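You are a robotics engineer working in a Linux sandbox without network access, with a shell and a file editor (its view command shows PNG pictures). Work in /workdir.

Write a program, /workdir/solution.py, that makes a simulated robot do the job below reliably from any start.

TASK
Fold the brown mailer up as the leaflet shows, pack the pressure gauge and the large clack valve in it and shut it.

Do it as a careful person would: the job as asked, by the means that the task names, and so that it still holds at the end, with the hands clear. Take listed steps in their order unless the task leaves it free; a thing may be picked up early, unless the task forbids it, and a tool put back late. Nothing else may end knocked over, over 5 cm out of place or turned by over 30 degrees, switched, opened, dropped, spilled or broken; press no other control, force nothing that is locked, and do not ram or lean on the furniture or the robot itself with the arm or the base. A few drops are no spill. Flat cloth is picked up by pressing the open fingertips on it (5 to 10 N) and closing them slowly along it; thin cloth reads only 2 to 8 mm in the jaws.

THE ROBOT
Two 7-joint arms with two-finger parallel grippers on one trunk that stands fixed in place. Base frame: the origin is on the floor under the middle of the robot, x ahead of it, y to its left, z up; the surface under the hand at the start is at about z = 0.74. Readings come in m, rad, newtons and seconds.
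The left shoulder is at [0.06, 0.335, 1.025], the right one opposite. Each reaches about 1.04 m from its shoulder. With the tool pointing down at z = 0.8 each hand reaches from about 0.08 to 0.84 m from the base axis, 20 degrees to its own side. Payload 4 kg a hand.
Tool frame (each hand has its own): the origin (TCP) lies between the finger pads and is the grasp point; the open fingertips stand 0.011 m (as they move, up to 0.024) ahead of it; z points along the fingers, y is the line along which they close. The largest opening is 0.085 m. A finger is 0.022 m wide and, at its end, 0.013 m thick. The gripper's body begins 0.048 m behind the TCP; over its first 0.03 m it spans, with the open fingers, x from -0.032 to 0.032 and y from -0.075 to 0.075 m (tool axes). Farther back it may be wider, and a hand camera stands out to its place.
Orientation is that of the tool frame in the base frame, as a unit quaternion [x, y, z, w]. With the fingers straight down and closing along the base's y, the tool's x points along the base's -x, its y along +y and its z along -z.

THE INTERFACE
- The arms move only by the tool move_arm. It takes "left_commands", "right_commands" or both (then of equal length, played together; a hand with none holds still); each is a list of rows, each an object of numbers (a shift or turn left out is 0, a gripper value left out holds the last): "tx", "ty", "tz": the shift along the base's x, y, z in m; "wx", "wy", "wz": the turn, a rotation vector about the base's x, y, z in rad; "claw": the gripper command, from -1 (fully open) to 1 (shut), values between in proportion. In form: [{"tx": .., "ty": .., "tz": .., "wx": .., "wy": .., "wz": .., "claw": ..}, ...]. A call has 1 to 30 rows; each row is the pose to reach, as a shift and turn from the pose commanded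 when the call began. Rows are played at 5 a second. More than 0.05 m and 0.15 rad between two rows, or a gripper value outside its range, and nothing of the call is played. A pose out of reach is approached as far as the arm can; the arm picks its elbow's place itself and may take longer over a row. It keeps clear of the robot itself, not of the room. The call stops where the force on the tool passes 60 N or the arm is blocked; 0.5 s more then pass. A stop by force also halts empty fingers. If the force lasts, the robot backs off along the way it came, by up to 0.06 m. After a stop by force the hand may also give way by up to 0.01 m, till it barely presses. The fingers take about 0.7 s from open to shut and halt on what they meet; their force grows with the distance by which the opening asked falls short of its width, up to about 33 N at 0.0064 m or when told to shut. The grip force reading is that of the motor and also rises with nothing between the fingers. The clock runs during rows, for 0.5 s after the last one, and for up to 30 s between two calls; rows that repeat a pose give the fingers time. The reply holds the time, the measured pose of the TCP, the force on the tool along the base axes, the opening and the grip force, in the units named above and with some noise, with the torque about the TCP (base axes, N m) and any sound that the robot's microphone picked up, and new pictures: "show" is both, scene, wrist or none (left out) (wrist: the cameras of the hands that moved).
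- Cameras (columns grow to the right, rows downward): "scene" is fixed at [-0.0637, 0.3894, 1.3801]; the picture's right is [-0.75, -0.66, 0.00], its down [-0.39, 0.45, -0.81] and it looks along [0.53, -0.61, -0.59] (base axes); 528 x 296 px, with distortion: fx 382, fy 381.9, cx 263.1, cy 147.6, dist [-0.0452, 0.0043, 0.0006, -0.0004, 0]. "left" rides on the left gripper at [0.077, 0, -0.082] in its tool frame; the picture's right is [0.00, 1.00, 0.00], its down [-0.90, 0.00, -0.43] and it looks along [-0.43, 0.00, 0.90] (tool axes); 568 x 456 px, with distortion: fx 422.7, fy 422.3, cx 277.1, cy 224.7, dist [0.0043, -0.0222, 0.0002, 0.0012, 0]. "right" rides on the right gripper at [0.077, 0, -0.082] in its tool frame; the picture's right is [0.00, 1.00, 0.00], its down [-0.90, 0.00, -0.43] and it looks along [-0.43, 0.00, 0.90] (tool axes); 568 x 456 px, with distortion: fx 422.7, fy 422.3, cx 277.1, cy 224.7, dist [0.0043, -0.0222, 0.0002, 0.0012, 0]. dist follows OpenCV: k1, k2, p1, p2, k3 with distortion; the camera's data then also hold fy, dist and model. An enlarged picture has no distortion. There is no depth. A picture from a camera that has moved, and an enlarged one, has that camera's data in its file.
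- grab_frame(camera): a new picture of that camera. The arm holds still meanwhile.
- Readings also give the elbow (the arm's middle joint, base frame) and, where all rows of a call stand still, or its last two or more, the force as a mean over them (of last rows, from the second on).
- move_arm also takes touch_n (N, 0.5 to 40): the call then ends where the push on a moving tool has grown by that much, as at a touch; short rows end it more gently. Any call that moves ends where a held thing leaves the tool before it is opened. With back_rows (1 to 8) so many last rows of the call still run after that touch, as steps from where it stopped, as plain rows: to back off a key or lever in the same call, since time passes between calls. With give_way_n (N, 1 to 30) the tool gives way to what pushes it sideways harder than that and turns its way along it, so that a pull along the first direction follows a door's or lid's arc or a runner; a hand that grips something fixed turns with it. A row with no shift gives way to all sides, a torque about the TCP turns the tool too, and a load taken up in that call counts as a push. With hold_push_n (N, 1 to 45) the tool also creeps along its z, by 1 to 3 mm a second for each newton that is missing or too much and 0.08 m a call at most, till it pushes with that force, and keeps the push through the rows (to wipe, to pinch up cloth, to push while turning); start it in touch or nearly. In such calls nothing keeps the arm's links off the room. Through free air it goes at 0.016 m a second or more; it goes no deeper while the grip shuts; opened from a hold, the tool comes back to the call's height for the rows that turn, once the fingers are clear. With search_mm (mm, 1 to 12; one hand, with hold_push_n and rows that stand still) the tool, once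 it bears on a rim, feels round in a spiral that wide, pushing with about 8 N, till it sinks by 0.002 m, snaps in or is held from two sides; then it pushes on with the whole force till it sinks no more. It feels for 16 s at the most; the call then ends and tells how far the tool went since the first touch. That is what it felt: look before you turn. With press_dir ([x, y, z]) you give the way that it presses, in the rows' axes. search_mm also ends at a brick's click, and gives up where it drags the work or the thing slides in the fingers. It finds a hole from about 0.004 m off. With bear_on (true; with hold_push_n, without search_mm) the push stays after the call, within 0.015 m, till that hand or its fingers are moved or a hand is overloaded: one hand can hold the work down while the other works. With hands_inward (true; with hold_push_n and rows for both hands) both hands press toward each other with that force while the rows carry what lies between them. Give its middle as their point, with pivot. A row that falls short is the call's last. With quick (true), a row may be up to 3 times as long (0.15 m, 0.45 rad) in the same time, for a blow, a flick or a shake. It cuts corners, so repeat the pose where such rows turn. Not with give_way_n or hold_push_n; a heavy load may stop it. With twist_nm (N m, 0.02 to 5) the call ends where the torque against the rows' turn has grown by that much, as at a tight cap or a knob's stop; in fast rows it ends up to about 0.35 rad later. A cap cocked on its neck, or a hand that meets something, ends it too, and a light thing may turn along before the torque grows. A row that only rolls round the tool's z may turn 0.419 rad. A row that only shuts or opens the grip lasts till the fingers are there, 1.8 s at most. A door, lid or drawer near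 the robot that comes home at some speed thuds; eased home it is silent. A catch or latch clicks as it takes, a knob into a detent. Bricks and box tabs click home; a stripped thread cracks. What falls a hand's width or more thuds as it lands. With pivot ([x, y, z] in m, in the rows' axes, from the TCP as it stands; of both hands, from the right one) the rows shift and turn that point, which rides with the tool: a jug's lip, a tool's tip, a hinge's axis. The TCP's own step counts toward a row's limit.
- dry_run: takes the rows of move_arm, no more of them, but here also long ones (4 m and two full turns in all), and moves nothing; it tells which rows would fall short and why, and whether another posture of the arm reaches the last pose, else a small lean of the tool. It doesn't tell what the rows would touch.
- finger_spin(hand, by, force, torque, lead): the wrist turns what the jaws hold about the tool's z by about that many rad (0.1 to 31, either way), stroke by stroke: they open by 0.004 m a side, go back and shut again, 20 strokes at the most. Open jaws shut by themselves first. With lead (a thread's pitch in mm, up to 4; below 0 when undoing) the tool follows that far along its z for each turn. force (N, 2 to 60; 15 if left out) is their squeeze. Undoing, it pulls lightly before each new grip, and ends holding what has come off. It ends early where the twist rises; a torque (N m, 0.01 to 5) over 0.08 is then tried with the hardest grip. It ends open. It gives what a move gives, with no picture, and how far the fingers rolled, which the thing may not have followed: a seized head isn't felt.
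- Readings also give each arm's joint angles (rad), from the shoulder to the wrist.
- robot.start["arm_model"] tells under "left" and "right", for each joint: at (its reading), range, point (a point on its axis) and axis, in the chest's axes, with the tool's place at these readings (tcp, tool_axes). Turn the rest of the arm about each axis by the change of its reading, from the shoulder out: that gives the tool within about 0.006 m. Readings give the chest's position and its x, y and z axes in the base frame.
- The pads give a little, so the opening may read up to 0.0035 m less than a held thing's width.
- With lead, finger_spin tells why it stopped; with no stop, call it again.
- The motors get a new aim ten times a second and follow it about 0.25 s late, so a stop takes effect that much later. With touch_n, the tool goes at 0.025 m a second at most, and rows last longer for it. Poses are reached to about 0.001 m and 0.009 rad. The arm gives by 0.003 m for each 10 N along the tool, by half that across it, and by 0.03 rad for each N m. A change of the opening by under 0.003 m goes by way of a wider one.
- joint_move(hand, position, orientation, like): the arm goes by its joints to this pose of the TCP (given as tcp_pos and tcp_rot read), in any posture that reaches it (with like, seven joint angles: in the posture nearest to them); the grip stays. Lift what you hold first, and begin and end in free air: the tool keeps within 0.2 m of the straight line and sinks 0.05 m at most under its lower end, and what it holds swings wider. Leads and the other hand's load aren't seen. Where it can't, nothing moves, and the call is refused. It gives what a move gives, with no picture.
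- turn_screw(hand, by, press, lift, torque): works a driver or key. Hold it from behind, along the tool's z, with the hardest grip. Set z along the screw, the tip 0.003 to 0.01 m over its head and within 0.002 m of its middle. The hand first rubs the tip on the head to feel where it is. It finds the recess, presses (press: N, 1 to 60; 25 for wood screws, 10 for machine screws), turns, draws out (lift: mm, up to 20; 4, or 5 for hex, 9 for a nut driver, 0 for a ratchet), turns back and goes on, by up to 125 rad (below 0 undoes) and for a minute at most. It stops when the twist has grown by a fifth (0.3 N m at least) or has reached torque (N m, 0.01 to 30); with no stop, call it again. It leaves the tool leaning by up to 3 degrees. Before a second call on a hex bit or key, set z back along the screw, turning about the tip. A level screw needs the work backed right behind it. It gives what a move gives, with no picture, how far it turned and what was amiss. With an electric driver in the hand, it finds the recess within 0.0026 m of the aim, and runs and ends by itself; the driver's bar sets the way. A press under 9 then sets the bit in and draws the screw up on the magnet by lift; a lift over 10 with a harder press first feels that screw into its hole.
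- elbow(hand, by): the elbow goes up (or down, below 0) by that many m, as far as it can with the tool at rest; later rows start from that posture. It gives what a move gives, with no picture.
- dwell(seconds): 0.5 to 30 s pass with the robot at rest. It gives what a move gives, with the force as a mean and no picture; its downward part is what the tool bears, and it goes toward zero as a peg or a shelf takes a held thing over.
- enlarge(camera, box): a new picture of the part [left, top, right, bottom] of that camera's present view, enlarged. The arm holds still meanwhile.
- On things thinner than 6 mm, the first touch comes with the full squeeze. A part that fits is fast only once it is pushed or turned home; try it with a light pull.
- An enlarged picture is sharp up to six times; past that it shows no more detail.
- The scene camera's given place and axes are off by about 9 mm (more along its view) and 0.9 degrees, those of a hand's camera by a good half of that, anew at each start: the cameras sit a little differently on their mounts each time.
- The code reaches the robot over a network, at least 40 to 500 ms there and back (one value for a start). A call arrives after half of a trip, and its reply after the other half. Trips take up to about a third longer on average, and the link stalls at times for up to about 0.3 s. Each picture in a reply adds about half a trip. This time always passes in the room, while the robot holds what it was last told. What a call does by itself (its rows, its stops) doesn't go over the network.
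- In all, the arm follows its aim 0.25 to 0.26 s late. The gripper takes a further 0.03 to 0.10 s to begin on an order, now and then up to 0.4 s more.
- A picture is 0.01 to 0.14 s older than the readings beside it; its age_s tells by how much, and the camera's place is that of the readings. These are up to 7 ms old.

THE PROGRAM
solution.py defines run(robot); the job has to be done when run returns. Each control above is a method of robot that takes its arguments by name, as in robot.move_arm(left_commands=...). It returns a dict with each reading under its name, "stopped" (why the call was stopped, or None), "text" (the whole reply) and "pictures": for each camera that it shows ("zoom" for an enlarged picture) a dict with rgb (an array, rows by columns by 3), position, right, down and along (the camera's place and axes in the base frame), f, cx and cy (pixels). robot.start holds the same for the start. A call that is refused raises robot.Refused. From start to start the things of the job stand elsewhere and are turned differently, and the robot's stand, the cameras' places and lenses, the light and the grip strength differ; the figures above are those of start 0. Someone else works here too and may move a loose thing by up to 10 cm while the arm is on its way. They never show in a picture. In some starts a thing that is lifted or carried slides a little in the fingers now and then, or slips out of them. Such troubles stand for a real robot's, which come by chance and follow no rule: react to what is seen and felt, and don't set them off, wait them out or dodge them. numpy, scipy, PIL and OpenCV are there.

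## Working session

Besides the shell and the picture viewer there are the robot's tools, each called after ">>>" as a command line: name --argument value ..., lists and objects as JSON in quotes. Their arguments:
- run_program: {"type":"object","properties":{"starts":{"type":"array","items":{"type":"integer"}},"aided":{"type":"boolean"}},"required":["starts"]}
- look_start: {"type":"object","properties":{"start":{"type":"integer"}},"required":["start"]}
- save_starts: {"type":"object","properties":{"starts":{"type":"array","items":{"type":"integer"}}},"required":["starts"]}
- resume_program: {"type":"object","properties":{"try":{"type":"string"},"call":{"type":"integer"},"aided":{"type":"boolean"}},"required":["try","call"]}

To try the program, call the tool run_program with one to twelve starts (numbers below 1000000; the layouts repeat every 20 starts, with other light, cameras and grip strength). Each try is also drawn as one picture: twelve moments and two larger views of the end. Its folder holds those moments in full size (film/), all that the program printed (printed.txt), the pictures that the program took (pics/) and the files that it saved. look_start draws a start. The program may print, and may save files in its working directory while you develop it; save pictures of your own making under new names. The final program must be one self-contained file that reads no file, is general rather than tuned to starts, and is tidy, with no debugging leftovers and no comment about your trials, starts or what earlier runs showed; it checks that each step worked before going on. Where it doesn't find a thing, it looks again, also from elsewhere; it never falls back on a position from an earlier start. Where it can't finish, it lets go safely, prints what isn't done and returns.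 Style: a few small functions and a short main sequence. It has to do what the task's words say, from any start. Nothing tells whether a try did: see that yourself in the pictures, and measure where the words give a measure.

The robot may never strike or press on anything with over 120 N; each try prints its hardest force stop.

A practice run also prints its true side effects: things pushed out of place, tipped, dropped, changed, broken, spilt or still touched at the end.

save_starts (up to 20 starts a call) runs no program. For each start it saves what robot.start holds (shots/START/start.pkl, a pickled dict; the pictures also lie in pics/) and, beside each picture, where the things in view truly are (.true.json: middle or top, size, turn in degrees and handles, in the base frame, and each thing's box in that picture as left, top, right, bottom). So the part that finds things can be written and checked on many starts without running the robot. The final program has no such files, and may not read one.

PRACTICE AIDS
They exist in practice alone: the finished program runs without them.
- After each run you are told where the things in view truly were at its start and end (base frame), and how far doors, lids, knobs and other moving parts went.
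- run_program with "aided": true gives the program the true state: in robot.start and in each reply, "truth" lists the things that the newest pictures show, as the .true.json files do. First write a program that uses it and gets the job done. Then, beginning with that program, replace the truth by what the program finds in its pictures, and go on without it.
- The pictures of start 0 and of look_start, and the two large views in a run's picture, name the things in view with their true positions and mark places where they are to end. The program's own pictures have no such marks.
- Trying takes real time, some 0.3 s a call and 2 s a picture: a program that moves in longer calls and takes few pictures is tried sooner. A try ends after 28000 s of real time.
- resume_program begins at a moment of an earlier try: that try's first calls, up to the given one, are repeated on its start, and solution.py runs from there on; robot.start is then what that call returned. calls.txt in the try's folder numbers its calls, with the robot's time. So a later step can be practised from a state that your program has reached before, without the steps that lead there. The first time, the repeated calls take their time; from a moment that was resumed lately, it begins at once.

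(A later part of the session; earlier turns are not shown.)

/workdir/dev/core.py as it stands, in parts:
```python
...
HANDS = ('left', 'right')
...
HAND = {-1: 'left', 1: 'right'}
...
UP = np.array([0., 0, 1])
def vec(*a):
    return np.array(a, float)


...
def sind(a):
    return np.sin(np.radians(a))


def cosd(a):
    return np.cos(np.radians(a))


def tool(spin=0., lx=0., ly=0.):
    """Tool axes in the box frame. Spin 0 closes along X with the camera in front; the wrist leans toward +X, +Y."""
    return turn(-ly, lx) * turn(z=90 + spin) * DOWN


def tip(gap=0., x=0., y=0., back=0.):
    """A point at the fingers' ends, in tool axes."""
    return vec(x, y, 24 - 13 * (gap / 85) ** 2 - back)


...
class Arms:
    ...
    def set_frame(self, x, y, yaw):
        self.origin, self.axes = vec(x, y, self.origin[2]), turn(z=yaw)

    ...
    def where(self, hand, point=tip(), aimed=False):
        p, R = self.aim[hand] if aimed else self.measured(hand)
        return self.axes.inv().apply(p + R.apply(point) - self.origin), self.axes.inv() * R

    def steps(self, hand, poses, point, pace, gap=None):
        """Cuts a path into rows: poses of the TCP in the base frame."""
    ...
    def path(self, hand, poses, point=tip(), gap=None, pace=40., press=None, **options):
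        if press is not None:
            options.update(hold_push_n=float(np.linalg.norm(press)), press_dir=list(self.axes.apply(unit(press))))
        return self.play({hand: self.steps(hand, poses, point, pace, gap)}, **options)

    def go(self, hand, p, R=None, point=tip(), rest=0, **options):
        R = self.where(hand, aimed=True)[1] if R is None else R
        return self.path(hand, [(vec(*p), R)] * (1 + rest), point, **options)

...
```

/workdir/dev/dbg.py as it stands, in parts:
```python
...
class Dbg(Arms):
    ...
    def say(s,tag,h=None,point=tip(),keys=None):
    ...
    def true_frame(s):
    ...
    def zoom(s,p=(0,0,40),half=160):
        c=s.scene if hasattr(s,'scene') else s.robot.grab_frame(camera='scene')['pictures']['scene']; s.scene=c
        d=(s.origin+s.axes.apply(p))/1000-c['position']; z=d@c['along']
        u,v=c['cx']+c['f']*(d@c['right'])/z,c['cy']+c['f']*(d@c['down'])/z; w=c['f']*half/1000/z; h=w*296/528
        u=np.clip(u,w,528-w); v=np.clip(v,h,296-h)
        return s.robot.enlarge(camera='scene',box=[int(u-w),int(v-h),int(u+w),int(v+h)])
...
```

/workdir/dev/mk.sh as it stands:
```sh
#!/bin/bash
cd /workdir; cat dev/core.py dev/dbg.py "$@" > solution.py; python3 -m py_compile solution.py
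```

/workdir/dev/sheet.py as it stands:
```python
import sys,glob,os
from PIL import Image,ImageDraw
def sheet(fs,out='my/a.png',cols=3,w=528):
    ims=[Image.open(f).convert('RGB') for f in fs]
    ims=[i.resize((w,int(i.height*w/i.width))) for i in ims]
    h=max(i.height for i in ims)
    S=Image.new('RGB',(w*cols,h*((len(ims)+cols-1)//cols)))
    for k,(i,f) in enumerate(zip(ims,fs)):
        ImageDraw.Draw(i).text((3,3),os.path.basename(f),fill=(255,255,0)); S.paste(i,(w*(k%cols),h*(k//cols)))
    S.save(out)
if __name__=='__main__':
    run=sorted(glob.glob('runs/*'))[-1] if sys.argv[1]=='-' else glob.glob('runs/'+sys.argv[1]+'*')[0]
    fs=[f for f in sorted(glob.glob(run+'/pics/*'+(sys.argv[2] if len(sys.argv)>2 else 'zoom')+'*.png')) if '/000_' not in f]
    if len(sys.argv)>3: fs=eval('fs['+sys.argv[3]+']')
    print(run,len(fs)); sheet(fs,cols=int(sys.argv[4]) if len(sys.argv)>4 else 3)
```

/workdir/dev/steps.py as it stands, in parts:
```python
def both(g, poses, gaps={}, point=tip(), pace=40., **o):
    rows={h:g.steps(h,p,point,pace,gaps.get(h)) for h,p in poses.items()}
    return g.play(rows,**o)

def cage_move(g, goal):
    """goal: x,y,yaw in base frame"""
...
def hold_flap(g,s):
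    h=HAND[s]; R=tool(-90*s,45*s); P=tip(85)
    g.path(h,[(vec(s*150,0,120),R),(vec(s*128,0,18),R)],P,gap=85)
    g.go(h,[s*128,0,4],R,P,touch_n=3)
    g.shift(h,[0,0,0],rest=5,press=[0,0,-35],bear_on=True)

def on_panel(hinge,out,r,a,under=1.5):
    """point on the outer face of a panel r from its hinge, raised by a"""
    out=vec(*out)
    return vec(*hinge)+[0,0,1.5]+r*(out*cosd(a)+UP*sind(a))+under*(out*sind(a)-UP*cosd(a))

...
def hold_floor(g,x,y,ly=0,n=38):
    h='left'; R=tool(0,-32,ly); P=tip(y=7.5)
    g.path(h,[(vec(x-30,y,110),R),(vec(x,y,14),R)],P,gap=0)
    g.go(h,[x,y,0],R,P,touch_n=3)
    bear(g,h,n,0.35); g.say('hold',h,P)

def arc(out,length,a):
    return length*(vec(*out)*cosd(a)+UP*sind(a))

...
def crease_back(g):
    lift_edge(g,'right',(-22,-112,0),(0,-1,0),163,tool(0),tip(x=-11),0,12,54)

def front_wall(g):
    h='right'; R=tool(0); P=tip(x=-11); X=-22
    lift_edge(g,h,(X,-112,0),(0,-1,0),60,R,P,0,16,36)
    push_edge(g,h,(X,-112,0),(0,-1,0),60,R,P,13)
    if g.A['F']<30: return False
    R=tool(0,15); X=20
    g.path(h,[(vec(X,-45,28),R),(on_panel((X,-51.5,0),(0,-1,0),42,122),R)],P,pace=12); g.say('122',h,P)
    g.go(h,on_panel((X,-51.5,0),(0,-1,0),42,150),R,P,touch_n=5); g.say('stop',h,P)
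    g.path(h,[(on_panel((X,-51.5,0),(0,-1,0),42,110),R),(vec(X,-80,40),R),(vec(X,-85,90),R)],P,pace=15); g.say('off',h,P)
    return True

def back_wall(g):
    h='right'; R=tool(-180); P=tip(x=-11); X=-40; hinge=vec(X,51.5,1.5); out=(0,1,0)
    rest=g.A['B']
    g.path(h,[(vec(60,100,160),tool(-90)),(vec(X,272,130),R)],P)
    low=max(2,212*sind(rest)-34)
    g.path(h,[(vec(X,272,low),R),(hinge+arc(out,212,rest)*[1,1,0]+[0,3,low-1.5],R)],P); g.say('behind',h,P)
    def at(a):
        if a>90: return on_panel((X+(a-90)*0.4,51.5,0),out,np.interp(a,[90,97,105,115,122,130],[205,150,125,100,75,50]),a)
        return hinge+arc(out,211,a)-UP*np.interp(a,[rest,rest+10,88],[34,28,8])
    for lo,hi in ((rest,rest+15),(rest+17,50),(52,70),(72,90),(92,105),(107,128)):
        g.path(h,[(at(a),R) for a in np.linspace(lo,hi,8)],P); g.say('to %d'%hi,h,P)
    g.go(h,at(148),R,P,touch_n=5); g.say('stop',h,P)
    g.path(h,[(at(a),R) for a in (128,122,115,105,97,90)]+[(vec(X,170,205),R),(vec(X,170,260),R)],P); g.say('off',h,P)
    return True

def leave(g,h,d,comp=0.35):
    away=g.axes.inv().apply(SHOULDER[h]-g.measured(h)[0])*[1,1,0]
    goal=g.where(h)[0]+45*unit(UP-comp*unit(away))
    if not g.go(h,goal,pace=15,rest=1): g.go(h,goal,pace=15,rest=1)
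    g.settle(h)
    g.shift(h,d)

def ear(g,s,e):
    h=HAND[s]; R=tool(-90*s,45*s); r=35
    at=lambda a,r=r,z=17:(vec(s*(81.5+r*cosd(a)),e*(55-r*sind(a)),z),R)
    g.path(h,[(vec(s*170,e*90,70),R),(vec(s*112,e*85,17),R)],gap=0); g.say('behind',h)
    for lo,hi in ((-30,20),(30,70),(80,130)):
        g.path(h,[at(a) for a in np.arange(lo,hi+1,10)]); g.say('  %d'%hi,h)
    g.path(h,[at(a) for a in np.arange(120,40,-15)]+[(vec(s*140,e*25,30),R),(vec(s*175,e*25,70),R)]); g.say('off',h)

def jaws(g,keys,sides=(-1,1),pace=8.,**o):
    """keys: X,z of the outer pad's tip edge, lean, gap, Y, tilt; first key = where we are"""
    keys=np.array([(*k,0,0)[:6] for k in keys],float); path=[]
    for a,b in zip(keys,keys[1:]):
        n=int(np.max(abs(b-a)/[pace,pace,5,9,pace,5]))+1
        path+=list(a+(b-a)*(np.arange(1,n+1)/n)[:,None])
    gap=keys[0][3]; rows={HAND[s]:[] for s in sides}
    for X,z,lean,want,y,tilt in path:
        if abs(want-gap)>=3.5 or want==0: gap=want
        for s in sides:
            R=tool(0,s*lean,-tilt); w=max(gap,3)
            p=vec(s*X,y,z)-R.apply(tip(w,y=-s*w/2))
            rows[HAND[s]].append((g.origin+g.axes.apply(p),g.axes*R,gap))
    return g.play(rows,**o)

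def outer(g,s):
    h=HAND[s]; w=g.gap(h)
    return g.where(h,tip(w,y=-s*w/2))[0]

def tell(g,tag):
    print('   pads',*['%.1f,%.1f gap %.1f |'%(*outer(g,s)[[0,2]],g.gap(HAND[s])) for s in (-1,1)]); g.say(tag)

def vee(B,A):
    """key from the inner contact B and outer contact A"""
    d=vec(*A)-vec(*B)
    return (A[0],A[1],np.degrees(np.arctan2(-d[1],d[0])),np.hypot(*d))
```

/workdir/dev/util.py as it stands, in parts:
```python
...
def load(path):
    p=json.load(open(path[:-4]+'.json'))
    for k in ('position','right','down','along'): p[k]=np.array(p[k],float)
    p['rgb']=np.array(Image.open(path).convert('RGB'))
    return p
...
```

```bash
cd /workdir && python3 - <<'E'
import json,glob
seen={}
for f in sorted(glob.glob('shots/*/pics/*.true.json'))[:60]:
    for x in json.load(open(f)) if isinstance(json.load(open(f)),list) else json.load(open(f))['things']:
        if x['name'].startswith('brown') or 'goal' in x['name']: seen.setdefault(x['name'],x)
for k,x in seen.items():
    if 'left' in k and 'inner' not in k: continue
    print({a:b for a,b in x.items() if a not in('box',)})
E
python3 dev/sheet.py 037 zoom
```

```text
{'name': 'brown mailer', 'centre': [0.368, -0.149, 0.741], 'size': [0.166, 0.103, 0.003], 'yaw': -93.0, 'tilt': 0, 'foot_top_z': [0.74, 0.743]}
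{'name': 'brown mailer inside', 'top': [0.371, -0.15, 0.743], 'size': [0.122, 0.076], 'yaw': -93.0}
{'name': 'brown mailer right lid wing', 'centre': [0.524, -0.253, 0.741], 'handles': [[0.533, -0.275, 0.741]], 'moves': 'turns', 'axis': [-1.0, 0.06, 0.0], 'pivot': [0.524, -0.231, 0.741], 'now': 0.0, 'shut_open': [90.0, 0.0]}
{'name': 'brown mailer right back ear', 'centre': [0.442, -0.256, 0.741], 'handles': [[0.437, -0.273, 0.741]], 'moves': 'turns', 'axis': [-1.0, 0.06, 0.0], 'pivot': [0.446, -0.234, 0.741], 'now': 0.0, 'shut_open': [90.0, 0.0]}
{'name': 'brown mailer right inner wall', 'centre': [0.357, -0.33, 0.741], 'handles': [[0.356, -0.352, 0.741]], 'moves': 'turns', 'axis': [-1.0, 0.06, 0.0], 'pivot': [0.359, -0.3, 0.741], 'now': -0.0, 'shut_open': [90.0, 0.0]}
{'name': 'brown mailer right wall top', 'centre': [0.359, -0.297, 0.741], 'moves': 'turns', 'axis': [-1.0, 0.06, 0.0], 'pivot': [0.359, -0.294, 0.741], 'now': -0.0, 'shut_open': [90.0, 0.0]}
{'name': 'brown mailer right outer wall', 'centre': [0.361, -0.263, 0.741], 'moves': 'turns', 'axis': [-1.0, 0.06, 0.0], 'pivot': [0.363, -0.233, 0.741], 'now': -0.0, 'shut_open': [90.0, 0.0]}
{'name': 'brown mailer lid', 'centre': [0.53, -0.159, 0.741], 'moves': 'turns', 'axis': [-0.06, -1.0, 0.0], 'pivot': [0.48, -0.156, 0.741], 'now': -0.0, 'shut_open': [90.0, 0.0]}
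{'name': 'brown mailer tuck flap', 'centre': [0.606, -0.163, 0.741], 'handles': [[0.625, -0.164, 0.741]], 'moves': 'turns', 'axis': [-0.06, -1.0, 0.0], 'pivot': [0.579, -0.162, 0.741], 'now': -0.0, 'shut_open': [90.0, 0.0]}
{'name': 'brown mailer back wall', 'centre': [0.45, -0.154, 0.741], 'moves': 'turns', 'axis': [-0.06, -1.0, 0.0], 'pivot': [0.419, -0.152, 0.741], 'now': -0.0, 'shut_open': [90.0, 0.0]}
{'name': 'brown mailer left inner wall', 'centre': [0.378, 0.031, 0.741], 'handles': [[0.379, 0.053, 0.741]], 'moves': 'turns', 'axis': [1.0, -0.06, 0.0], 'pivot': [0.376, 0.001, 0.741], 'now': -0.0, 'shut_open': [90.0, 0.0]}
{'name': 'brown mailer front wall', 'centre': [0.411, -0.142, 0.741], 'moves': 'turns', 'axis': [0.1, 1.0, 0.0], 'pivot': [0.441, -0.145, 0.741], 'now': 0.0, 'shut_open': [90.0, 0.0]}
{'name': 'brown mailer right front ear', 'centre': [0.402, -0.244, 0.741], 'handles': [[0.404, -0.262, 0.741]], 'moves': 'turns', 'axis': [-1.0, 0.1, 0.0], 'pivot': [0.402, -0.222, 0.741], 'now': -0.0, 'shut_open': [90.0, 0.0]}
runs/037_start10 1
```

View /workdir/runs/037_start10/film.png

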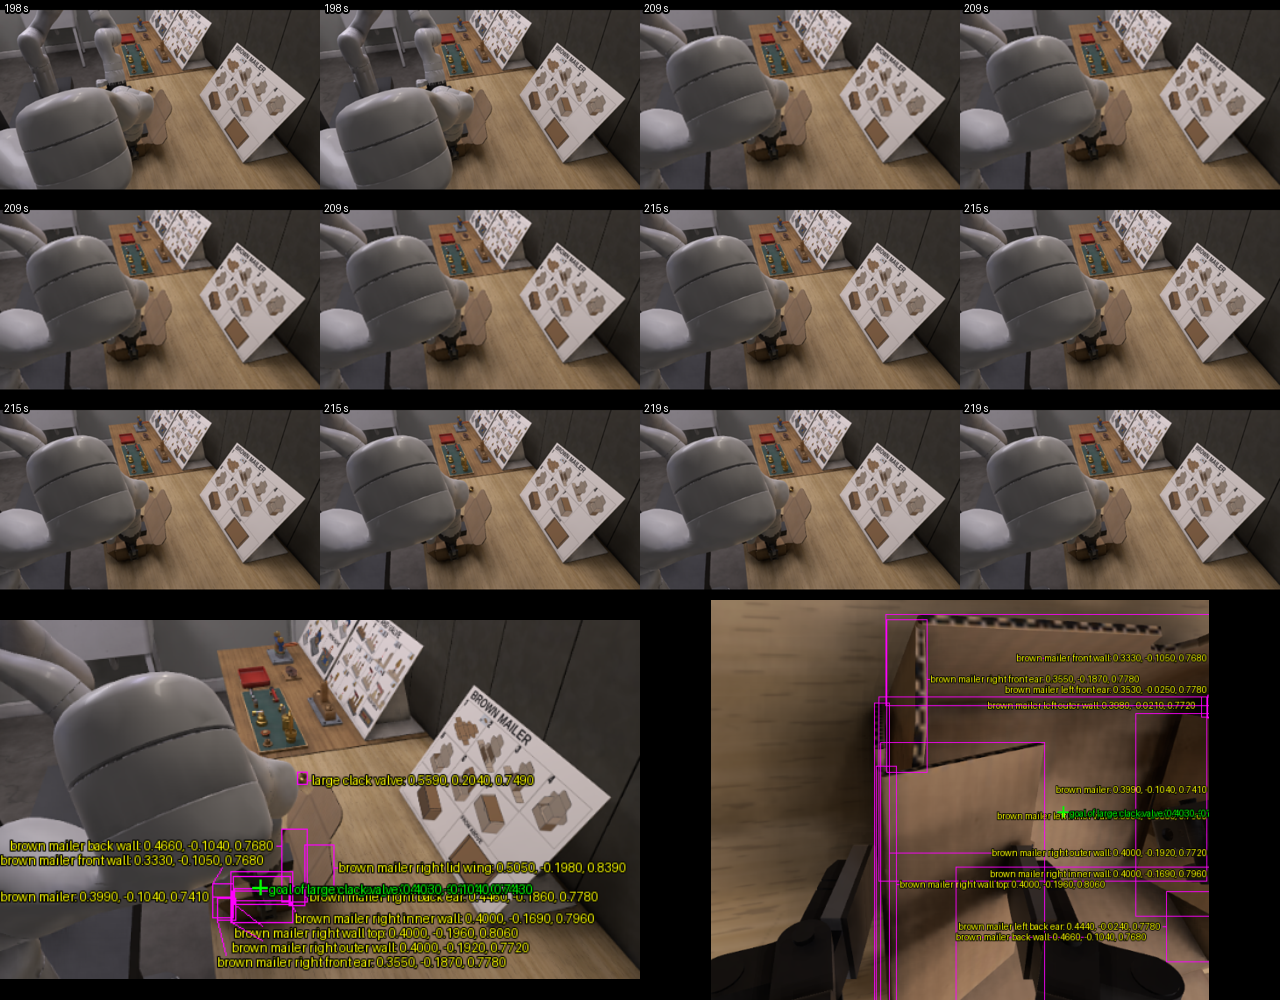

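```bash
cd /workdir && cat > dev/f10.py <<'E'
def run(robot):
    g=Dbg(robot); g.true_frame()
    s=-1; h='left'; R=tool(-90*s,45*s)
    for e in (-1,1):
        at=lambda a,r=35,z=17:(vec(s*(81.5+r*cosd(a)),e*(55-r*sind(a)),z),R)
        g.path(h,[(vec(s*140,e*25,30),R),at(45)],gap=0)
        if e<0:
            g.path(h,[at(a) for a in np.arange(50,131,10)]); g.say('130',h,keys='F B lfe lbe')
            for k in range(2):
                g.reply=robot.dwell(seconds=25); g.say('dwell',h,keys='F B lfe lbe')
        else:
            for k in range(5):
                g.path(h,[at(a) for a in list(np.arange(50,131,10))+list(np.arange(120,40,-15))]); g.say('cycle',h,keys='F B lfe lbe')
        g.path(h,[at(a) for a in np.arange(120,40,-15)][(0 if e<0 else 5):]+[(vec(s*140,e*25,30),R),(vec(s*175,e*25,70),R)]); g.say('off',h,keys='F B lfe lbe')
E
dev/mk.sh dev/steps.py dev/f10.py
```

```text
(no output)
```

>>> resume_program --try "029_start10" --call 71 --aided true

```text
start 10: the program ran to its end; ended at 231 s after 12 calls; force stops 0; side effects: mailer right side is still touched; picture: runs/038_start10/film.png
truly, at the start (base frame, m): brown mailer middle [0.492, -0.15, 0.741], turned -96.0 degrees; pressure gauge middle [0.338, 0.173, 0.748], turned 37.0 degrees; brown mailer inside top [0.496, -0.151, 0.743], turned -96.0 degrees; large clack valve middle [0.559, 0.204, 0.749], turned -147.0 degrees; brown mailer back wall middle [0.574, -0.158, 0.741], turned to -0.0 degrees (shut 90.0, open 0.0); whistle bowl middle [0.577, 0.395, 0.799], turned -90.0 degrees; brown mailer right outer wall middle [0.481, -0.264, 0.741], turned to -0.0 degrees (shut 90.0, open 0.0); brown mailer right back ear middle [0.562, -0.26, 0.741], turned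 to 0.0 degrees (shut 90.0, open 0.0); whistle disc middle [0.509, 0.393, 0.758], turned -90.0 degrees; brown mailer front wall middle [0.411, -0.142, 0.741], turned to 0.0 degrees (shut 90.0, open 0.0); brown mailer right wall top middle [0.478, -0.298, 0.741], turned to -0.0 degrees (shut 90.0, open 0.0); brown mailer right front ear middle [0.402, -0.244, 0.741], turned to -0.0 degrees (shut 90.0, open 0.0); brown mailer right inner wall middle [0.474, -0.33, 0.741], turned to -0.0 degrees (shut 90.0, open 0.0); brown mailer left inner wall middle [0.51, 0.03, 0.741], turned to -0.0 degrees (shut 90.0, open 0.0); brown mailer lid middle [0.654, -0.166, 0.741], turned to -0.0 degrees (shut 90.0, open 0.0); brown mailer right lid wing middle [0.645, -0.26, 0.741], turned to 0.0 degrees (shut 90.0, open 0.0)
truly, at the end (base frame, m): brown mailer middle [0.394, -0.11, 0.741], turned -87.0 degrees; pressure gauge middle [0.338, 0.173, 0.748], turned 37.0 degrees; brown mailer inside top [0.398, -0.11, 0.743], turned -87.0 degrees; large clack valve middle [0.559, 0.204, 0.749], turned -147.0 degrees; brown mailer right wall top middle [0.401, -0.258, 0.741], turned to 1.7 degrees (shut 90.0, open 0.0); brown mailer right outer wall middle [0.4, -0.224, 0.741], turned to -0.2 degrees (shut 90.0, open 0.0); brown mailer right inner wall middle [0.403, -0.291, 0.742], turned to -0.0 degrees (shut 90.0, open 0.0); brown mailer right front ear middle [0.352, -0.199, 0.777], turned to 72.8 degrees (shut 90.0, open 0.0); brown mailer right back ear middle [0.45, -0.194, 0.778], turned to 72.3 degrees (shut 90.0, open 0.0); brown mailer left inner wall middle [0.386, 0.071, 0.742], turned to 0.9 degrees (shut 90.0, open 0.0); brown mailer left wall top middle [0.387, 0.038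, 0.742], turned to 0.1 degrees (shut 90.0, open 0.0); brown mailer left outer wall middle [0.389, 0.004, 0.741], turned to -0.0 degrees (shut 90.0, open 0.0); brown mailer left back ear middle [0.441, -0.022, 0.778], turned to 75.4 degrees (shut 90.0, open 0.0); brown mailer left lid wing middle [0.506, -0.01, 0.832], turned to 0.4 degrees (shut 90.0, open 0.0); brown mailer left front ear middle [0.344, -0.03, 0.778], turned to 82.7 degrees (shut 90.0, open 0.0); brown mailer right lid wing middle [0.515, -0.199, 0.831], turned to 0.1 degrees (shut 90.0, open 0.0)
truly, parts that move: brown mailer back wall turns from 90 (shut) to 0 (open) degrees: -0 at the start, -0 to 60.8 on the way, 53.7 at the end; brown mailer right outer wall turns from 90 (shut) to 0 (open) degrees: -0 at the start, -0.2 to -0 on the way, -0.2 at the end; brown mailer right back ear turns from 90 (shut) to 0 (open) degrees: 0 at the start, 0 to 72.4 on the way, 72.3 at the end; brown mailer front wall turns from 90 (shut) to 0 (open) degrees: 0 at the start, 0 to 64.4 on the way, 61.1 at the end; brown mailer right wall top turns from 90 (shut) to 0 (open) degrees: -0 at the start, -0 to 1.7 on the way, 1.7 at the end; brown mailer right front ear turns from 90 (shut) to 0 (open) degrees: -0 at the start, -0 to 72.9 on the way, 72.8 at the end; brown mailer right inner wall turns from 90 (shut) to 0 (open) degrees: -0 at the start, -0 to -0 on the way, -0 at the end; brown mailer left inner wall turns from 90 (shut) to 0 (open) degrees: -0 at the start, -0 to 0.9 on the way, 0.9 at the end
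   frame 394.4 -110.1 -87.4 n6
#0 130 t153 c2 l -60,-28,17.2 f -0.9,0.1,0.1 | B=61 F=61 lbe=73 lfe=141 box -0,-0,1/0/0
#1 dwell t178 c2 l -60,-28,17.3 f -0.9,-0.6,-0.2 | B=61 F=61 lbe=73 lfe=140 box -0,-0,-0/0/0
#2 dwell t204 c2 l -60,-28,17.3 f -0.3,0.0,0.5 | B=61 F=61 lbe=73 lfe=140 box -0,-0,-0/0/0
#3 off t207 c3 l -176,-25,69.1 f -0.8,-1.2,0.6 | B=61 F=61 lbe=73 lfe=83 box -0,-0,-0/0/0
#4 cycle t214 c5 l -106,30,17.1 f 0.1,-0.1,-0.8 | B=58 F=61 lbe=74 lfe=83 box -0,-0,-0/0/0
#5 cycle t217 c6 l -106,31,16.7 f 0.0,0.6,0.2 | B=56 F=61 lbe=74 lfe=83 box -0,-0,-0/0/0
#6 cycle t221 c7 l -107,30,16.6 f 0.2,0.6,0.3 | B=56 F=61 lbe=75 lfe=83 box -0,-0,-0/0/0
#7 cycle t224 c8 l -106,30,16.6 f 0.5,-0.7,0.1 | B=54 F=61 lbe=75 lfe=83 box -0,-0,-0/0/0
#8 cycle t228 c9 l -106,30,16.7 f 0.1,0.3,0.6 | B=54 F=61 lbe=75 lfe=83 box -0,-0,-0/0/0
#9 off t230 c10 l -175,26,70.4 f -0.6,0.3,0.0 | B=54 F=61 lbe=75 lfe=83 box -0,-0,-0/0/0
```

```bash
cd /workdir
cat > dev/f9.py <<'E'
def run(robot):
    g=Dbg(robot); g.true_frame()
    C=lambda phi,r=40:(80.5+r*cosd(phi),65+r*sind(phi))
    s=-1; R=tool(0,0,-20)
    path=[(*vee(C(202),(86,36)),9,0),(*vee(C(220),(86,34)),9,10),(86,27,4,30,9,20),(86,24,0,22,9,20)]
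    jaws(g,path+path[-1:]*2,sides=(s,)); tell(g,'in')
    jaws(g,[(*vee(C(202),(86,36)),9,0),(100,60,20,46,9,0),(180,110,20,46,9,0)],sides=(1,),pace=12); tell(g,'right off'); g.true_frame()
    h='right'; P=tip(x=-11); X=25; hinge=vec(X,51.5,1.5); out=(0,1,0); Rb=tool(-180)
    g.path(h,[(vec(170,0,240),tool(-60)),(vec(120,150,250),tool(-140)),(vec(X,190,240),Rb),(vec(X,185,165),Rb)],P,gap=0); g.say('behind',h,P)
    g.path(h,[(hinge+arc(out,211,a)-UP*25,Rb) for a in (58,65,72,80,86)],P,pace=12); g.say('86',h,P)
    for a,r in ((90,140),(94,130),(98,130)):
        g.go(h,on_panel((X,51.5,0),out,r,a),Rb,P,pace=10); g.say('a%d'%a,h,P)
    g.path(h,[(vec(X,100,150),Rb),(vec(X,150,250),Rb),(vec(150,100,270),tool(-120)),(vec(150,-60,200),tool(-30)),(vec(40,-115,100),tool(0)),(vec(40,-110,35),tool(0))],P); g.say('front',h,P)
    g.go(h,[40,-70,35],tool(0),P,pace=12); g.go(h,[40,-48,35],tool(0),P,touch_n=12); g.say('pushed',h,P)
    g.zoom()
    h='left'; g.true_frame(); y=g.where(h)[0][1]
    g.go(h,[s*80.7,y,22],R,gap=0,rest=4); tell(g,'pinch')
    for z in (18,14,10):
        g.go(h,[s*80.7,y,z],R,gap=0,rest=2,pace=2); tell(g,'z%d'%z)
    g.zoom()
E
dev/mk.sh dev/steps.py dev/f9.py
```

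```text
(no output)
```

>>> resume_program --try "033_start10" --call 100 --aided true

```text
start 10: the program ran to its end; ended at 238 s after 18 calls; force stops 0; side effects: mailer front is still touched; mailer left side is still touched; mailer left inner is still touched; picture: runs/039_start10/film.png
truly, at the start (base frame, m): brown mailer middle [0.492, -0.15, 0.741], turned -96.0 degrees; pressure gauge middle [0.338, 0.173, 0.748], turned 37.0 degrees; brown mailer inside top [0.496, -0.151, 0.743], turned -96.0 degrees; large clack valve middle [0.559, 0.204, 0.749], turned -147.0 degrees; brown mailer back wall middle [0.574, -0.158, 0.741], turned to -0.0 degrees (shut 90.0, open 0.0); whistle bowl middle [0.577, 0.395, 0.799], turned -90.0 degrees; brown mailer right outer wall middle [0.481, -0.264, 0.741], turned to -0.0 degrees (shut 90.0, open 0.0); brown mailer right back ear middle [0.562, -0.26, 0.741], turned to 0.0 degrees (shut 90.0, open 0.0); whistle disc middle [0.509, 0.393, 0.758], turned -90.0 degrees; brown mailer front wall middle [0.411, -0.142, 0.741], turned to 0.0 degrees (shut 90.0, open 0.0); brown mailer right wall top middle [0.478, -0.298, 0.741], turned to -0.0 degrees (shut 90.0, open 0.0); brown mailer right front ear middle [0.402, -0.244, 0.741], turned to -0.0 degrees (shut 90.0, open 0.0); brown mailer right inner wall middle [0.474, -0.33, 0.741], turned to -0.0 degrees (shut 90.0, open 0.0); brown mailer left inner wall middle [0.51, 0.03, 0.741], turned to -0.0 degrees (shut 90.0, open 0.0); brown mailer lid middle [0.654, -0.166, 0.741], turned to -0.0 degrees (shut 90.0, open 0.0); brown mailer right lid wing middle [0.645, -0.26, 0.741], turned to 0.0 degrees (shut 90.0, open 0.0)
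truly, at the end (base frame, m): brown mailer middle [0.418, -0.107, 0.743], turned -72.0 degrees; brown mailer inside top [0.422, -0.105, 0.745], turned -72.0 degrees; large clack valve middle [0.559, 0.204, 0.749], turned -147.0 degrees; brown mailer left inner wall middle [0.395, -0.033, 0.777], turned to 122.6 degrees (shut 90.0, open 0.0); brown mailer left outer wall middle [0.393, -0.027, 0.773], turned to 90.2 degrees (shut 90.0, open 0.0); brown mailer left wall top middle [0.394, -0.03, 0.805], turned to 56.8 degrees (shut 90.0, open 0.0); brown mailer front wall middle [0.356, -0.127, 0.771], turned to 61.9 degrees (shut 90.0, open 0.0); brown mailer left front ear middle [0.351, -0.044, 0.779], turned to 89.6 degrees (shut 90.0, open 0.0); brown mailer left back ear middle [0.437, -0.016, 0.778], turned to 89.6 degrees (shut 90.0, open 0.0); brown mailer right front ear middle [0.401, -0.203, 0.78], turned to 72.7 degrees (shut 90.0, open 0.0); brown mailer back wall middle [0.481, -0.086, 0.769], turned to 61.0 degrees (shut 90.0, open 0.0); brown mailer left lid wing middle [0.471, 0.011, 0.844], turned to 0.4 degrees (shut 90.0, open 0.0); brown mailer right outer wall middle [0.45, -0.205, 0.767], turned to 47.3 degrees (shut 90.0, open 0.0); brown mailer lid middle [0.5, -0.079, 0.845], turned to 24.6 degrees (shut 90.0, open 0.0); brown mailer right inner wall middle [0.456, -0.219, 0.822], turned to 60.4 degrees (shut 90.0, open 0.0); brown mailer right wall top middle [0.458, -0.227, 0.792], turned to 1.4 degrees (shut 90.0, open 0.0)
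truly, parts that move: brown mailer back wall turns from 90 (shut) to 0 (open) degrees: -0 at the start, -0 to 61 on the way, 61 at the end; brown mailer right outer wall turns from 90 (shut) to 0 (open) degrees: -0 at the start, -0 to 89.1 on the way, 47.3 at the end; brown mailer right back ear turns from 90 (shut) to 0 (open) degrees: 0 at the start, 0 to 88.9 on the way, 72.2 at the end; brown mailer front wall turns from 90 (shut) to 0 (open) degrees: 0 at the start, 0 to 61.9 on the way, 61.9 at the end; brown mailer right wall top turns from 90 (shut) to 0 (open) degrees: -0 at the start, -0 to 10.5 on the way, 1.4 at the end; brown mailer right front ear turns from 90 (shut) to 0 (open) degrees: -0 at the start, -0 to 89 on the way, 72.7 at the end; brown mailer right inner wall turns from 90 (shut) to 0 (open) degrees: -0 at the start, -0 to 109 on the way, 60.4 at the end; brown mailer left inner wall turns from 90 (shut) to 0 (open) degrees: -0 at the start, -0 to 125.4 on the way, 122.6 at the end
   frame 391.8 -110.6 -87.2 n5
   pads -85.6,27.3 gap 25.4 | 85.3,35.9 gap 45.5 |
#0 in t203 c1 l -73,10,26.4 f 2.8,1.1,6.7 r 63,3,39.4 f 0.2,-0.2,1.8 | B=59 F=61 lbe=90 lfe=90 li=125 lo=90 lt=31 rbe=88 rfe=88 ri=109 ro=88 rt=10 box -1,1,-0/-1/0
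   pads -86.4,25.8 gap 23.2 | 180.2,109.6 gap 44.6 |
#1 right off t205 c2 l -75,10,25.0 f 0.6,1.7,4.7 r 158,9,113.9 f -0.2,0.0,-1.0 | B=59 F=61 lbe=90 lfe=90 li=123 lo=90 lt=37 rbe=72 rfe=73 ri=61 ro=49 box -2,1,-0/0/0
   frame 393.2 -109.0 -87.3 n5
#2 behind t212 c3 r 25,185,165.7 f 0.3,0.5,0.6 | B=60 F=61 lbe=90 lfe=90 li=122 lo=90 lt=40 rbe=72 rfe=73 ri=61 ro=49 box -0,-1,-0/0/0
#3 86 t216 c4 r 25,66,188.0 f 0.9,1.1,0.0 | B=60 F=61 L=26 T=4 lbe=90 lfe=90 li=122 lo=90 lt=41 rbe=72 rfe=73 ri=61 ro=49 box 1,-6,5/-3/5
   stopped: stopped in row 5 (left hand): the held thing left the tool; the commanded p
#4 a90 t217 c5 r 23,59,162.6 f 0.7,0.5,0.3 | B=60 F=61 L=36 lbe=90 lfe=90 li=122 lo=90 lt=41 rbe=72 rfe=73 ri=60 ro=49 box -1,-8,5/-4/3
#5 a94 t219 c6 r 24,44,131.5 f 0.6,0.6,0.6 | B=60 F=61 L=48 lbe=90 lfe=90 li=122 lo=90 lt=42 rbe=72 rfe=73 ri=60 ro=49 box -1,-9,5/-5/3
#6 a98 t220 c7 r 24,34,131.4 f -0.4,1.7,1.3 | B=60 F=61 L=53 lbe=90 lfe=90 li=122 lo=90 lt=42 rbe=72 rfe=73 ri=60 ro=49 box -0,-9,6/-5/5
#7 front t227 c9 r 39,-111,34.9 f 0.8,0.5,-1.2 | B=60 F=61 L=25 lbe=90 lfe=90 li=122 lo=90 lt=42 rbe=72 rfe=73 ri=60 ro=48 box -1,-8,4/-3/2
#8 pushed t230 c11 r 42,-50,35.3 f 3.6,-5.2,2.5 | B=60 F=61 L=25 lbe=90 lfe=90 li=122 lo=90 lt=46 rbe=72 rfe=73 ri=60 ro=48 box -0,18,7/14/7
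   frame 411.0 -107.6 -72.7 n5
   pads -85.3,23.1 gap 9.4 | 20.0,35.3 gap 0.1 |
#9 pinch t233 c12 l -81,15,23.0 f -1.4,0.4,0.5 r 20,-86,35.3 f 1.8,-0.5,0.7 | B=61 F=62 L=25 lbe=90 lfe=90 li=123 lo=90 lt=56 rbe=72 rfe=73 ri=60 ro=47 box -1,3,9/-0/7
   pads -84.8,22.2 gap 9.0 | 19.8,35.3 gap 0.1 |
#10 z18 t234 c13 l -80,15,22.1 f -1.0,-0.8,3.3 r 20,-86,35.3 f 1.5,0.2,-0.4 | B=61 F=62 L=25 lbe=90 lfe=90 li=123 lo=90 lt=56 rbe=72 rfe=73 ri=60 ro=47 box -0,4,7/-0/7
   pads -84.2,19.2 gap 9.0 | 19.7,35.2 gap 0.1 |
#11 z14 t236 c14 l -80,15,19.1 f -0.7,-1.7,7.5 r 20,-86,35.2 f 0.9,0.1,-0.5 | B=61 F=62 L=25 lbe=90 lfe=90 li=123 lo=90 lt=57 rbe=72 rfe=73 ri=60 ro=47 box 1,5,4/1/3
   pads -83.6,17.0 gap 9.0 | 19.7,35.1 gap 0.1 |
#12 z10 t238 c15 l -79,15,16.9 f -0.2,-2.8,9.1 r 20,-86,35.1 f 0.1,-1.5,-0.9 | B=61 F=62 L=25 lbe=90 lfe=90 li=123 lo=90 lt=57 rbe=72 rfe=73 ri=60 ro=47 box 2,7,2/1/1
```

```bash
cd /workdir
sed -n 28,33p runs/027_start10/calls.txt; cat > dev/f10.py <<'E'
def run(robot):
    g=Dbg(robot); g.set_frame(394.6,-111.1,-87.0)
    h='right'; P=tip(x=-11); R=tool(0,15); X=20
    at=lambda a:(on_panel((X,-51.5,0),(0,-1,0),42,a),R)
    total=0
    for t in (10,20,30,60,120,240):
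        for k in range(max(1,t//30)): g.reply=robot.dwell(seconds=min(t,30))
        total+=t; g.say('held %d'%total,h,P,keys='F')
        g.path(h,[at(a) for a in (120,100,80,60,60,60)],P,pace=15); g.say('   rest',h,P,keys='F')
        g.path(h,[at(a) for a in (80,100,122)],P,pace=15); g.go(h,*at(150),P,touch_n=5)
E
dev/mk.sh dev/steps.py dev/f10.py
```

```text
28 53.4 s move_arm
29 55.6 s move_arm
30 57.1 s move_arm
31 59.6 s move_arm
32 61.6 s move_arm
33 65.4 s move_arm
```

>>> resume_program --try "027_start10" --call 30 --aided true

```text
start 10: the program ran to its end; ended at 577 s after 35 calls; force stops 0; side effects: mailer is still touched; mailer front is still touched; picture: runs/040_start10/film.png
truly, at the start (base frame, m): brown mailer middle [0.492, -0.15, 0.741], turned -96.0 degrees; pressure gauge middle [0.338, 0.173, 0.748], turned 37.0 degrees; brown mailer inside top [0.496, -0.151, 0.743], turned -96.0 degrees; large clack valve middle [0.559, 0.204, 0.749], turned -147.0 degrees; brown mailer back wall middle [0.574, -0.158, 0.741], turned to -0.0 degrees (shut 90.0, open 0.0); whistle bowl middle [0.577, 0.395, 0.799], turned -90.0 degrees; brown mailer right outer wall middle [0.481, -0.264, 0.741], turned to -0.0 degrees (shut 90.0, open 0.0); brown mailer right back ear middle [0.562, -0.26, 0.741], turned to 0.0 degrees (shut 90.0, open 0.0); whistle disc middle [0.509, 0.393, 0.758], turned -90.0 degrees; brown mailer front wall middle [0.411, -0.142, 0.741], turned to 0.0 degrees (shut 90.0, open 0.0); brown mailer right wall top middle [0.478, -0.298, 0.741], turned to -0.0 degrees (shut 90.0, open 0.0); brown mailer right front ear middle [0.402, -0.244, 0.741], turned to -0.0 degrees (shut 90.0, open 0.0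); brown mailer right inner wall middle [0.474, -0.33, 0.741], turned to -0.0 degrees (shut 90.0, open 0.0); brown mailer left inner wall middle [0.51, 0.03, 0.741], turned to -0.0 degrees (shut 90.0, open 0.0); brown mailer lid middle [0.654, -0.166, 0.741], turned to -0.0 degrees (shut 90.0, open 0.0); brown mailer right lid wing middle [0.645, -0.26, 0.741], turned to 0.0 degrees (shut 90.0, open 0.0)
truly, at the end (base frame, m): brown mailer middle [0.395, -0.114, 0.741], turned -87.0 degrees; brown mailer inside top [0.399, -0.113, 0.743], turned -87.0 degrees; large clack valve middle [0.559, 0.204, 0.749], turned -147.0 degrees; brown mailer front wall middle [0.364, -0.115, 0.763], turned to 134.8 degrees (shut 90.0, open 0.0); brown mailer back wall middle [0.475, -0.109, 0.75], turned to 16.5 degrees (shut 90.0, open 0.0); brown mailer left outer wall middle [0.388, 0.0, 0.742], turned to 0.3 degrees (shut 90.0, open 0.0); brown mailer left front ear middle [0.357, -0.013, 0.762], turned to -1.2 degrees (shut 90.0, open 0.0); brown mailer right front ear middle [0.369, -0.218, 0.762], turned to -1.2 degrees (shut 90.0, open 0.0); brown mailer left back ear middle [0.468, -0.007, 0.75], turned to 0.3 degrees (shut 90.0, open 0.0); brown mailer left wall top middle [0.386, 0.034, 0.742], turned to -0.1 degrees (shut 90.0, open 0.0); brown mailer right outer wall middle [0.401, -0.227, 0.742], turned to 0.1 degrees (shut 90.0, open 0.0); brown mailer right wall top middle [0.403, -0.261, 0.742], turned to -0.1 degrees (shut 90.0, open 0.0); brown mailer left inner wall middle [0.384, 0.067, 0.742], turned to 0.1 degrees (shut 90.0, open 0.0); brown mailer right back ear middle [0.48, -0.211, 0.75], turned to 0.0 degrees (shut 90.0, open 0.0); brown mailer lid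 middle [0.552, -0.104, 0.773], turned to -0.5 degrees (shut 90.0, open 0.0); brown mailer left lid wing middle [0.547, -0.01, 0.773], turned to 0.3 degrees (shut 90.0, open 0.0)
truly, parts that move: brown mailer back wall turns from 90 (shut) to 0 (open) degrees: -0 at the start, -0 to 50 on the way, 16.5 at the end; brown mailer right outer wall turns from 90 (shut) to 0 (open) degrees: -0 at the start, -0 to 2.9 on the way, 0.1 at the end; brown mailer right back ear turns from 90 (shut) to 0 (open) degrees: 0 at the start, 0 to 0.1 on the way, 0 at the end; brown mailer front wall turns from 90 (shut) to 0 (open) degrees: 0 at the start, -0.5 to 135.7 on the way, 134.8 at the end; brown mailer right wall top turns from 90 (shut) to 0 (open) degrees: -0 at the start, -0.1 to -0 on the way, -0.1 at the end; brown mailer right front ear turns from 90 (shut) to 0 (open) degrees: -0 at the start, -3.3 to -0 on the way, -1.2 at the end; brown mailer right inner wall turns from 90 (shut) to 0 (open) degrees: -0 at the start, -0 to -0 on the way, 0 at the end; brown mailer left inner wall turns from 90 (shut) to 0 (open) degrees: -0 at the start, -0 to 0.3 on the way, 0.1 at the end
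#0 held 10 t68 c0 r 21,-25,32.6 f 0.8,-2.7,1.8 | F=135 box 2,-1,-0/-1/0
#1    rest t70 c1 r 19,-71,37.8 f 0.8,-0.0,0.3 | F=79 box 2,-1,-0/-1/0
   stopped: stopped in row 1 (right hand): the force on the tool changed by as much as 
#2 held 30 t93 c3 r 20,-23,32.9 f 0.0,-3.2,2.3 | F=136 box 2,-1,-0/-1/0
#3    rest t95 c4 r 20,-73,37.0 f -0.0,-0.3,-0.5 | F=80 box 2,-1,-0/-1/0
   stopped: stopped in row 1 (right hand): the force on the tool changed by as much as 
#4 held 60 t128 c6 r 20,-25,32.4 f 0.1,-2.4,2.5 | F=135 box 2,-1,-0/0/0
#5    rest t130 c7 r 20,-73,36.7 f 0.7,0.6,-0.3 | F=80 box 2,-1,-0/0/0
   stopped: stopped in row 1 (right hand): the force on the tool changed by as much as 
#6 held 120 t195 c9 r 20,-24,31.8 f 0.5,-2.4,2.1 | F=135 box 2,-1,-0/0/0
#7    rest t196 c10 r 19,-74,37.2 f 0.5,0.1,0.6 | F=80 box 2,-1,-0/0/0
   stopped: stopped in row 1 (right hand): the force on the tool changed by as much as 
#8 held 240 t322 c12 r 19,-25,32.0 f 0.3,-1.8,2.4 | F=135 box 2,-1,-0/0/0
#9    rest t324 c13 r 20,-73,36.9 f 0.3,0.2,-0.3 | F=80 box 2,-1,-0/0/0
   stopped: stopped in row 1 (right hand): the force on the tool changed by as much as 
#10 held 480 t572 c15 r 20,-24,31.8 f -1.3,-1.9,2.5 | F=135 box 3,0,-0/0/0
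#11    rest t574 c16 r 20,-73,36.5 f -0.2,0.1,-0.2 | F=80 box 3,0,-0/0/0
   stopped: stopped in row 1 (right hand): the force on the tool changed by as much as
```

```bash
cd /workdir
python3 - <<'E'
s=open('dev/steps.py').read()
s=s.replace("""R,P,touch_n=5); g.say('stop',h,P)
    g.path(h,[(on_panel""","""R,P,touch_n=5); g.reply=g.robot.dwell(seconds=10); g.say('stop',h,P)
    g.path(h,[(on_panel""")
s=s.replace("""g.go(h,at(148),R,P,touch_n=5); g.say('stop',h,P)""","""g.go(h,at(148),R,P,touch_n=5); g.reply=g.robot.dwell(seconds=10); g.say('stop',h,P)""")
a=s.index('def ear('); b=s.index('def jaws(')
s=s[:a]+'''def ear(g,s,e):
    h=HAND[s]; R=tool(-90*s,45*s); r=35
    at=lambda a,r=r,z=15:(vec(s*(81.5+r*cosd(a)),e*(53-r*sind(a)),z),R)
    g.path(h,[(vec(s*170,e*90,70),R),(vec(s*112,e*85,15),R)]+[at(a) for a in np.arange(-30,121,10)]+[at(120)]*15,gap=0); g.say('ear',h)
    g.path(h,[at(a) for a in np.arange(110,40,-15)]+[(vec(s*140,e*25,30),R),(vec(s*175,e*25,70),R)]); g.say('off',h)

'''+s[b:]
s+='''
def span(g): return np.mean([s*outer(g,s)[0] for s in (-1,1)])

def raise_sides(g):
    both(g,{HAND[s]:[(vec(s*178,0,100),tool(0,s*4))] for s in (-1,1)},{h:85 for h in HANDS},tip(85))
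    jaws(g,[(220,95,4,85),(219,8,4,85)],pace=30)
    jaws(g,[(219,8,4,85),(219,0,4,85),(219,0,4,85),(213,0,4,85)])
    IN=dict(hold_push_n=9.,hands_inward=True)
    jaws(g,[(213,0,4,85)]*6,**IN); tell(g,'edge'); X=span(g)
    jaws(g,[(X+62*(cosd(a)-1),62*sind(a),4,85) for a in np.linspace(0,48,15)],**IN); tell(g,'lift'); X=span(g)
    jaws(g,[(X,46,4,85),(208,38,4,85),(218,22,4,85),(219,4,4,85),(211,3,4,85)]); tell(g,'released')
    IN=dict(hold_push_n=6.,hands_inward=True)
    jaws(g,[(211,3,4,85)]*5,**IN); X=span(g)
    jaws(g,[(X,3,4,85)]+[(X+62*(cosd(a)-cosd(13)),62*(sind(a)-sind(13))*0.7+3,4,85) for a in np.linspace(13,50,9)[1:]],**IN); tell(g,'50')
    jaws(g,[(span(g),26,4,85),(152,30,0,85),(152,30,0,0),(152,30,0,0),(152,30,0,0)]); tell(g,'pinch')
    link=lambda a:(152+66*(cosd(a)-cosd(8)),29+66*(sind(a)-sind(8)),0,0)
    jaws(g,[link(a) for a in np.linspace(8,70,12)]+[link(70)]*5); tell(g,'link')
    jaws(g,[link(a) for a in np.linspace(70,38,5)]); tell(g,'back')
    X,z=link(38)[:2]
    jaws(g,[(X,z,0,0),(X+30,z+6,0,60),(X+30,z+6,0,60),(X+45,125,5,60)],pace=15); tell(g,'open')
    jaws(g,[(X+45,125,5,60),(235,110,25,60),(225,30,33,60)],pace=20); tell(g,'outside'); print(np.round(g.reply['right_elbow'],2))
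'''
open('dev/steps.py','w').write(s)
E
cat > dev/f11.py <<'E'
def run(robot):
    g=Dbg(robot); g.true_frame()
    cage_move(g,(385,-100,-90)); g.true_frame()
    g.go('right',[100,-30,200],tool(0)); g.reply=robot.move_arm(right_commands=[{}],show='both'); g.true_frame()
    hold_floor(g,-22,85); g.true_frame()
    crease_back(g)
    leave(g,'left',[-20,0,60]); g.say('free'); g.true_frame()
    hold_floor(g,-22,25); g.true_frame()
    if not front_wall(g): return
    leave(g,'left',[-70,0,110]); g.true_frame()
    hold_flap(g,-1); g.true_frame()
    if not back_wall(g): return
    g.path('right',[(vec(150,170,260),tool(-120,20)),(vec(220,0,150),tool(-90,45))]); g.true_frame()
    ear(g,1,-1); ear(g,1,1)
    hold_flap(g,1); leave(g,'left',[-30,0,40],0); g.true_frame()
    ear(g,-1,-1); ear(g,-1,1)
    leave(g,'right',[30,0,40],0); g.true_frame()
    raise_sides(g)
E
dev/mk.sh dev/steps.py dev/f11.py
```

```text
(no output)
```

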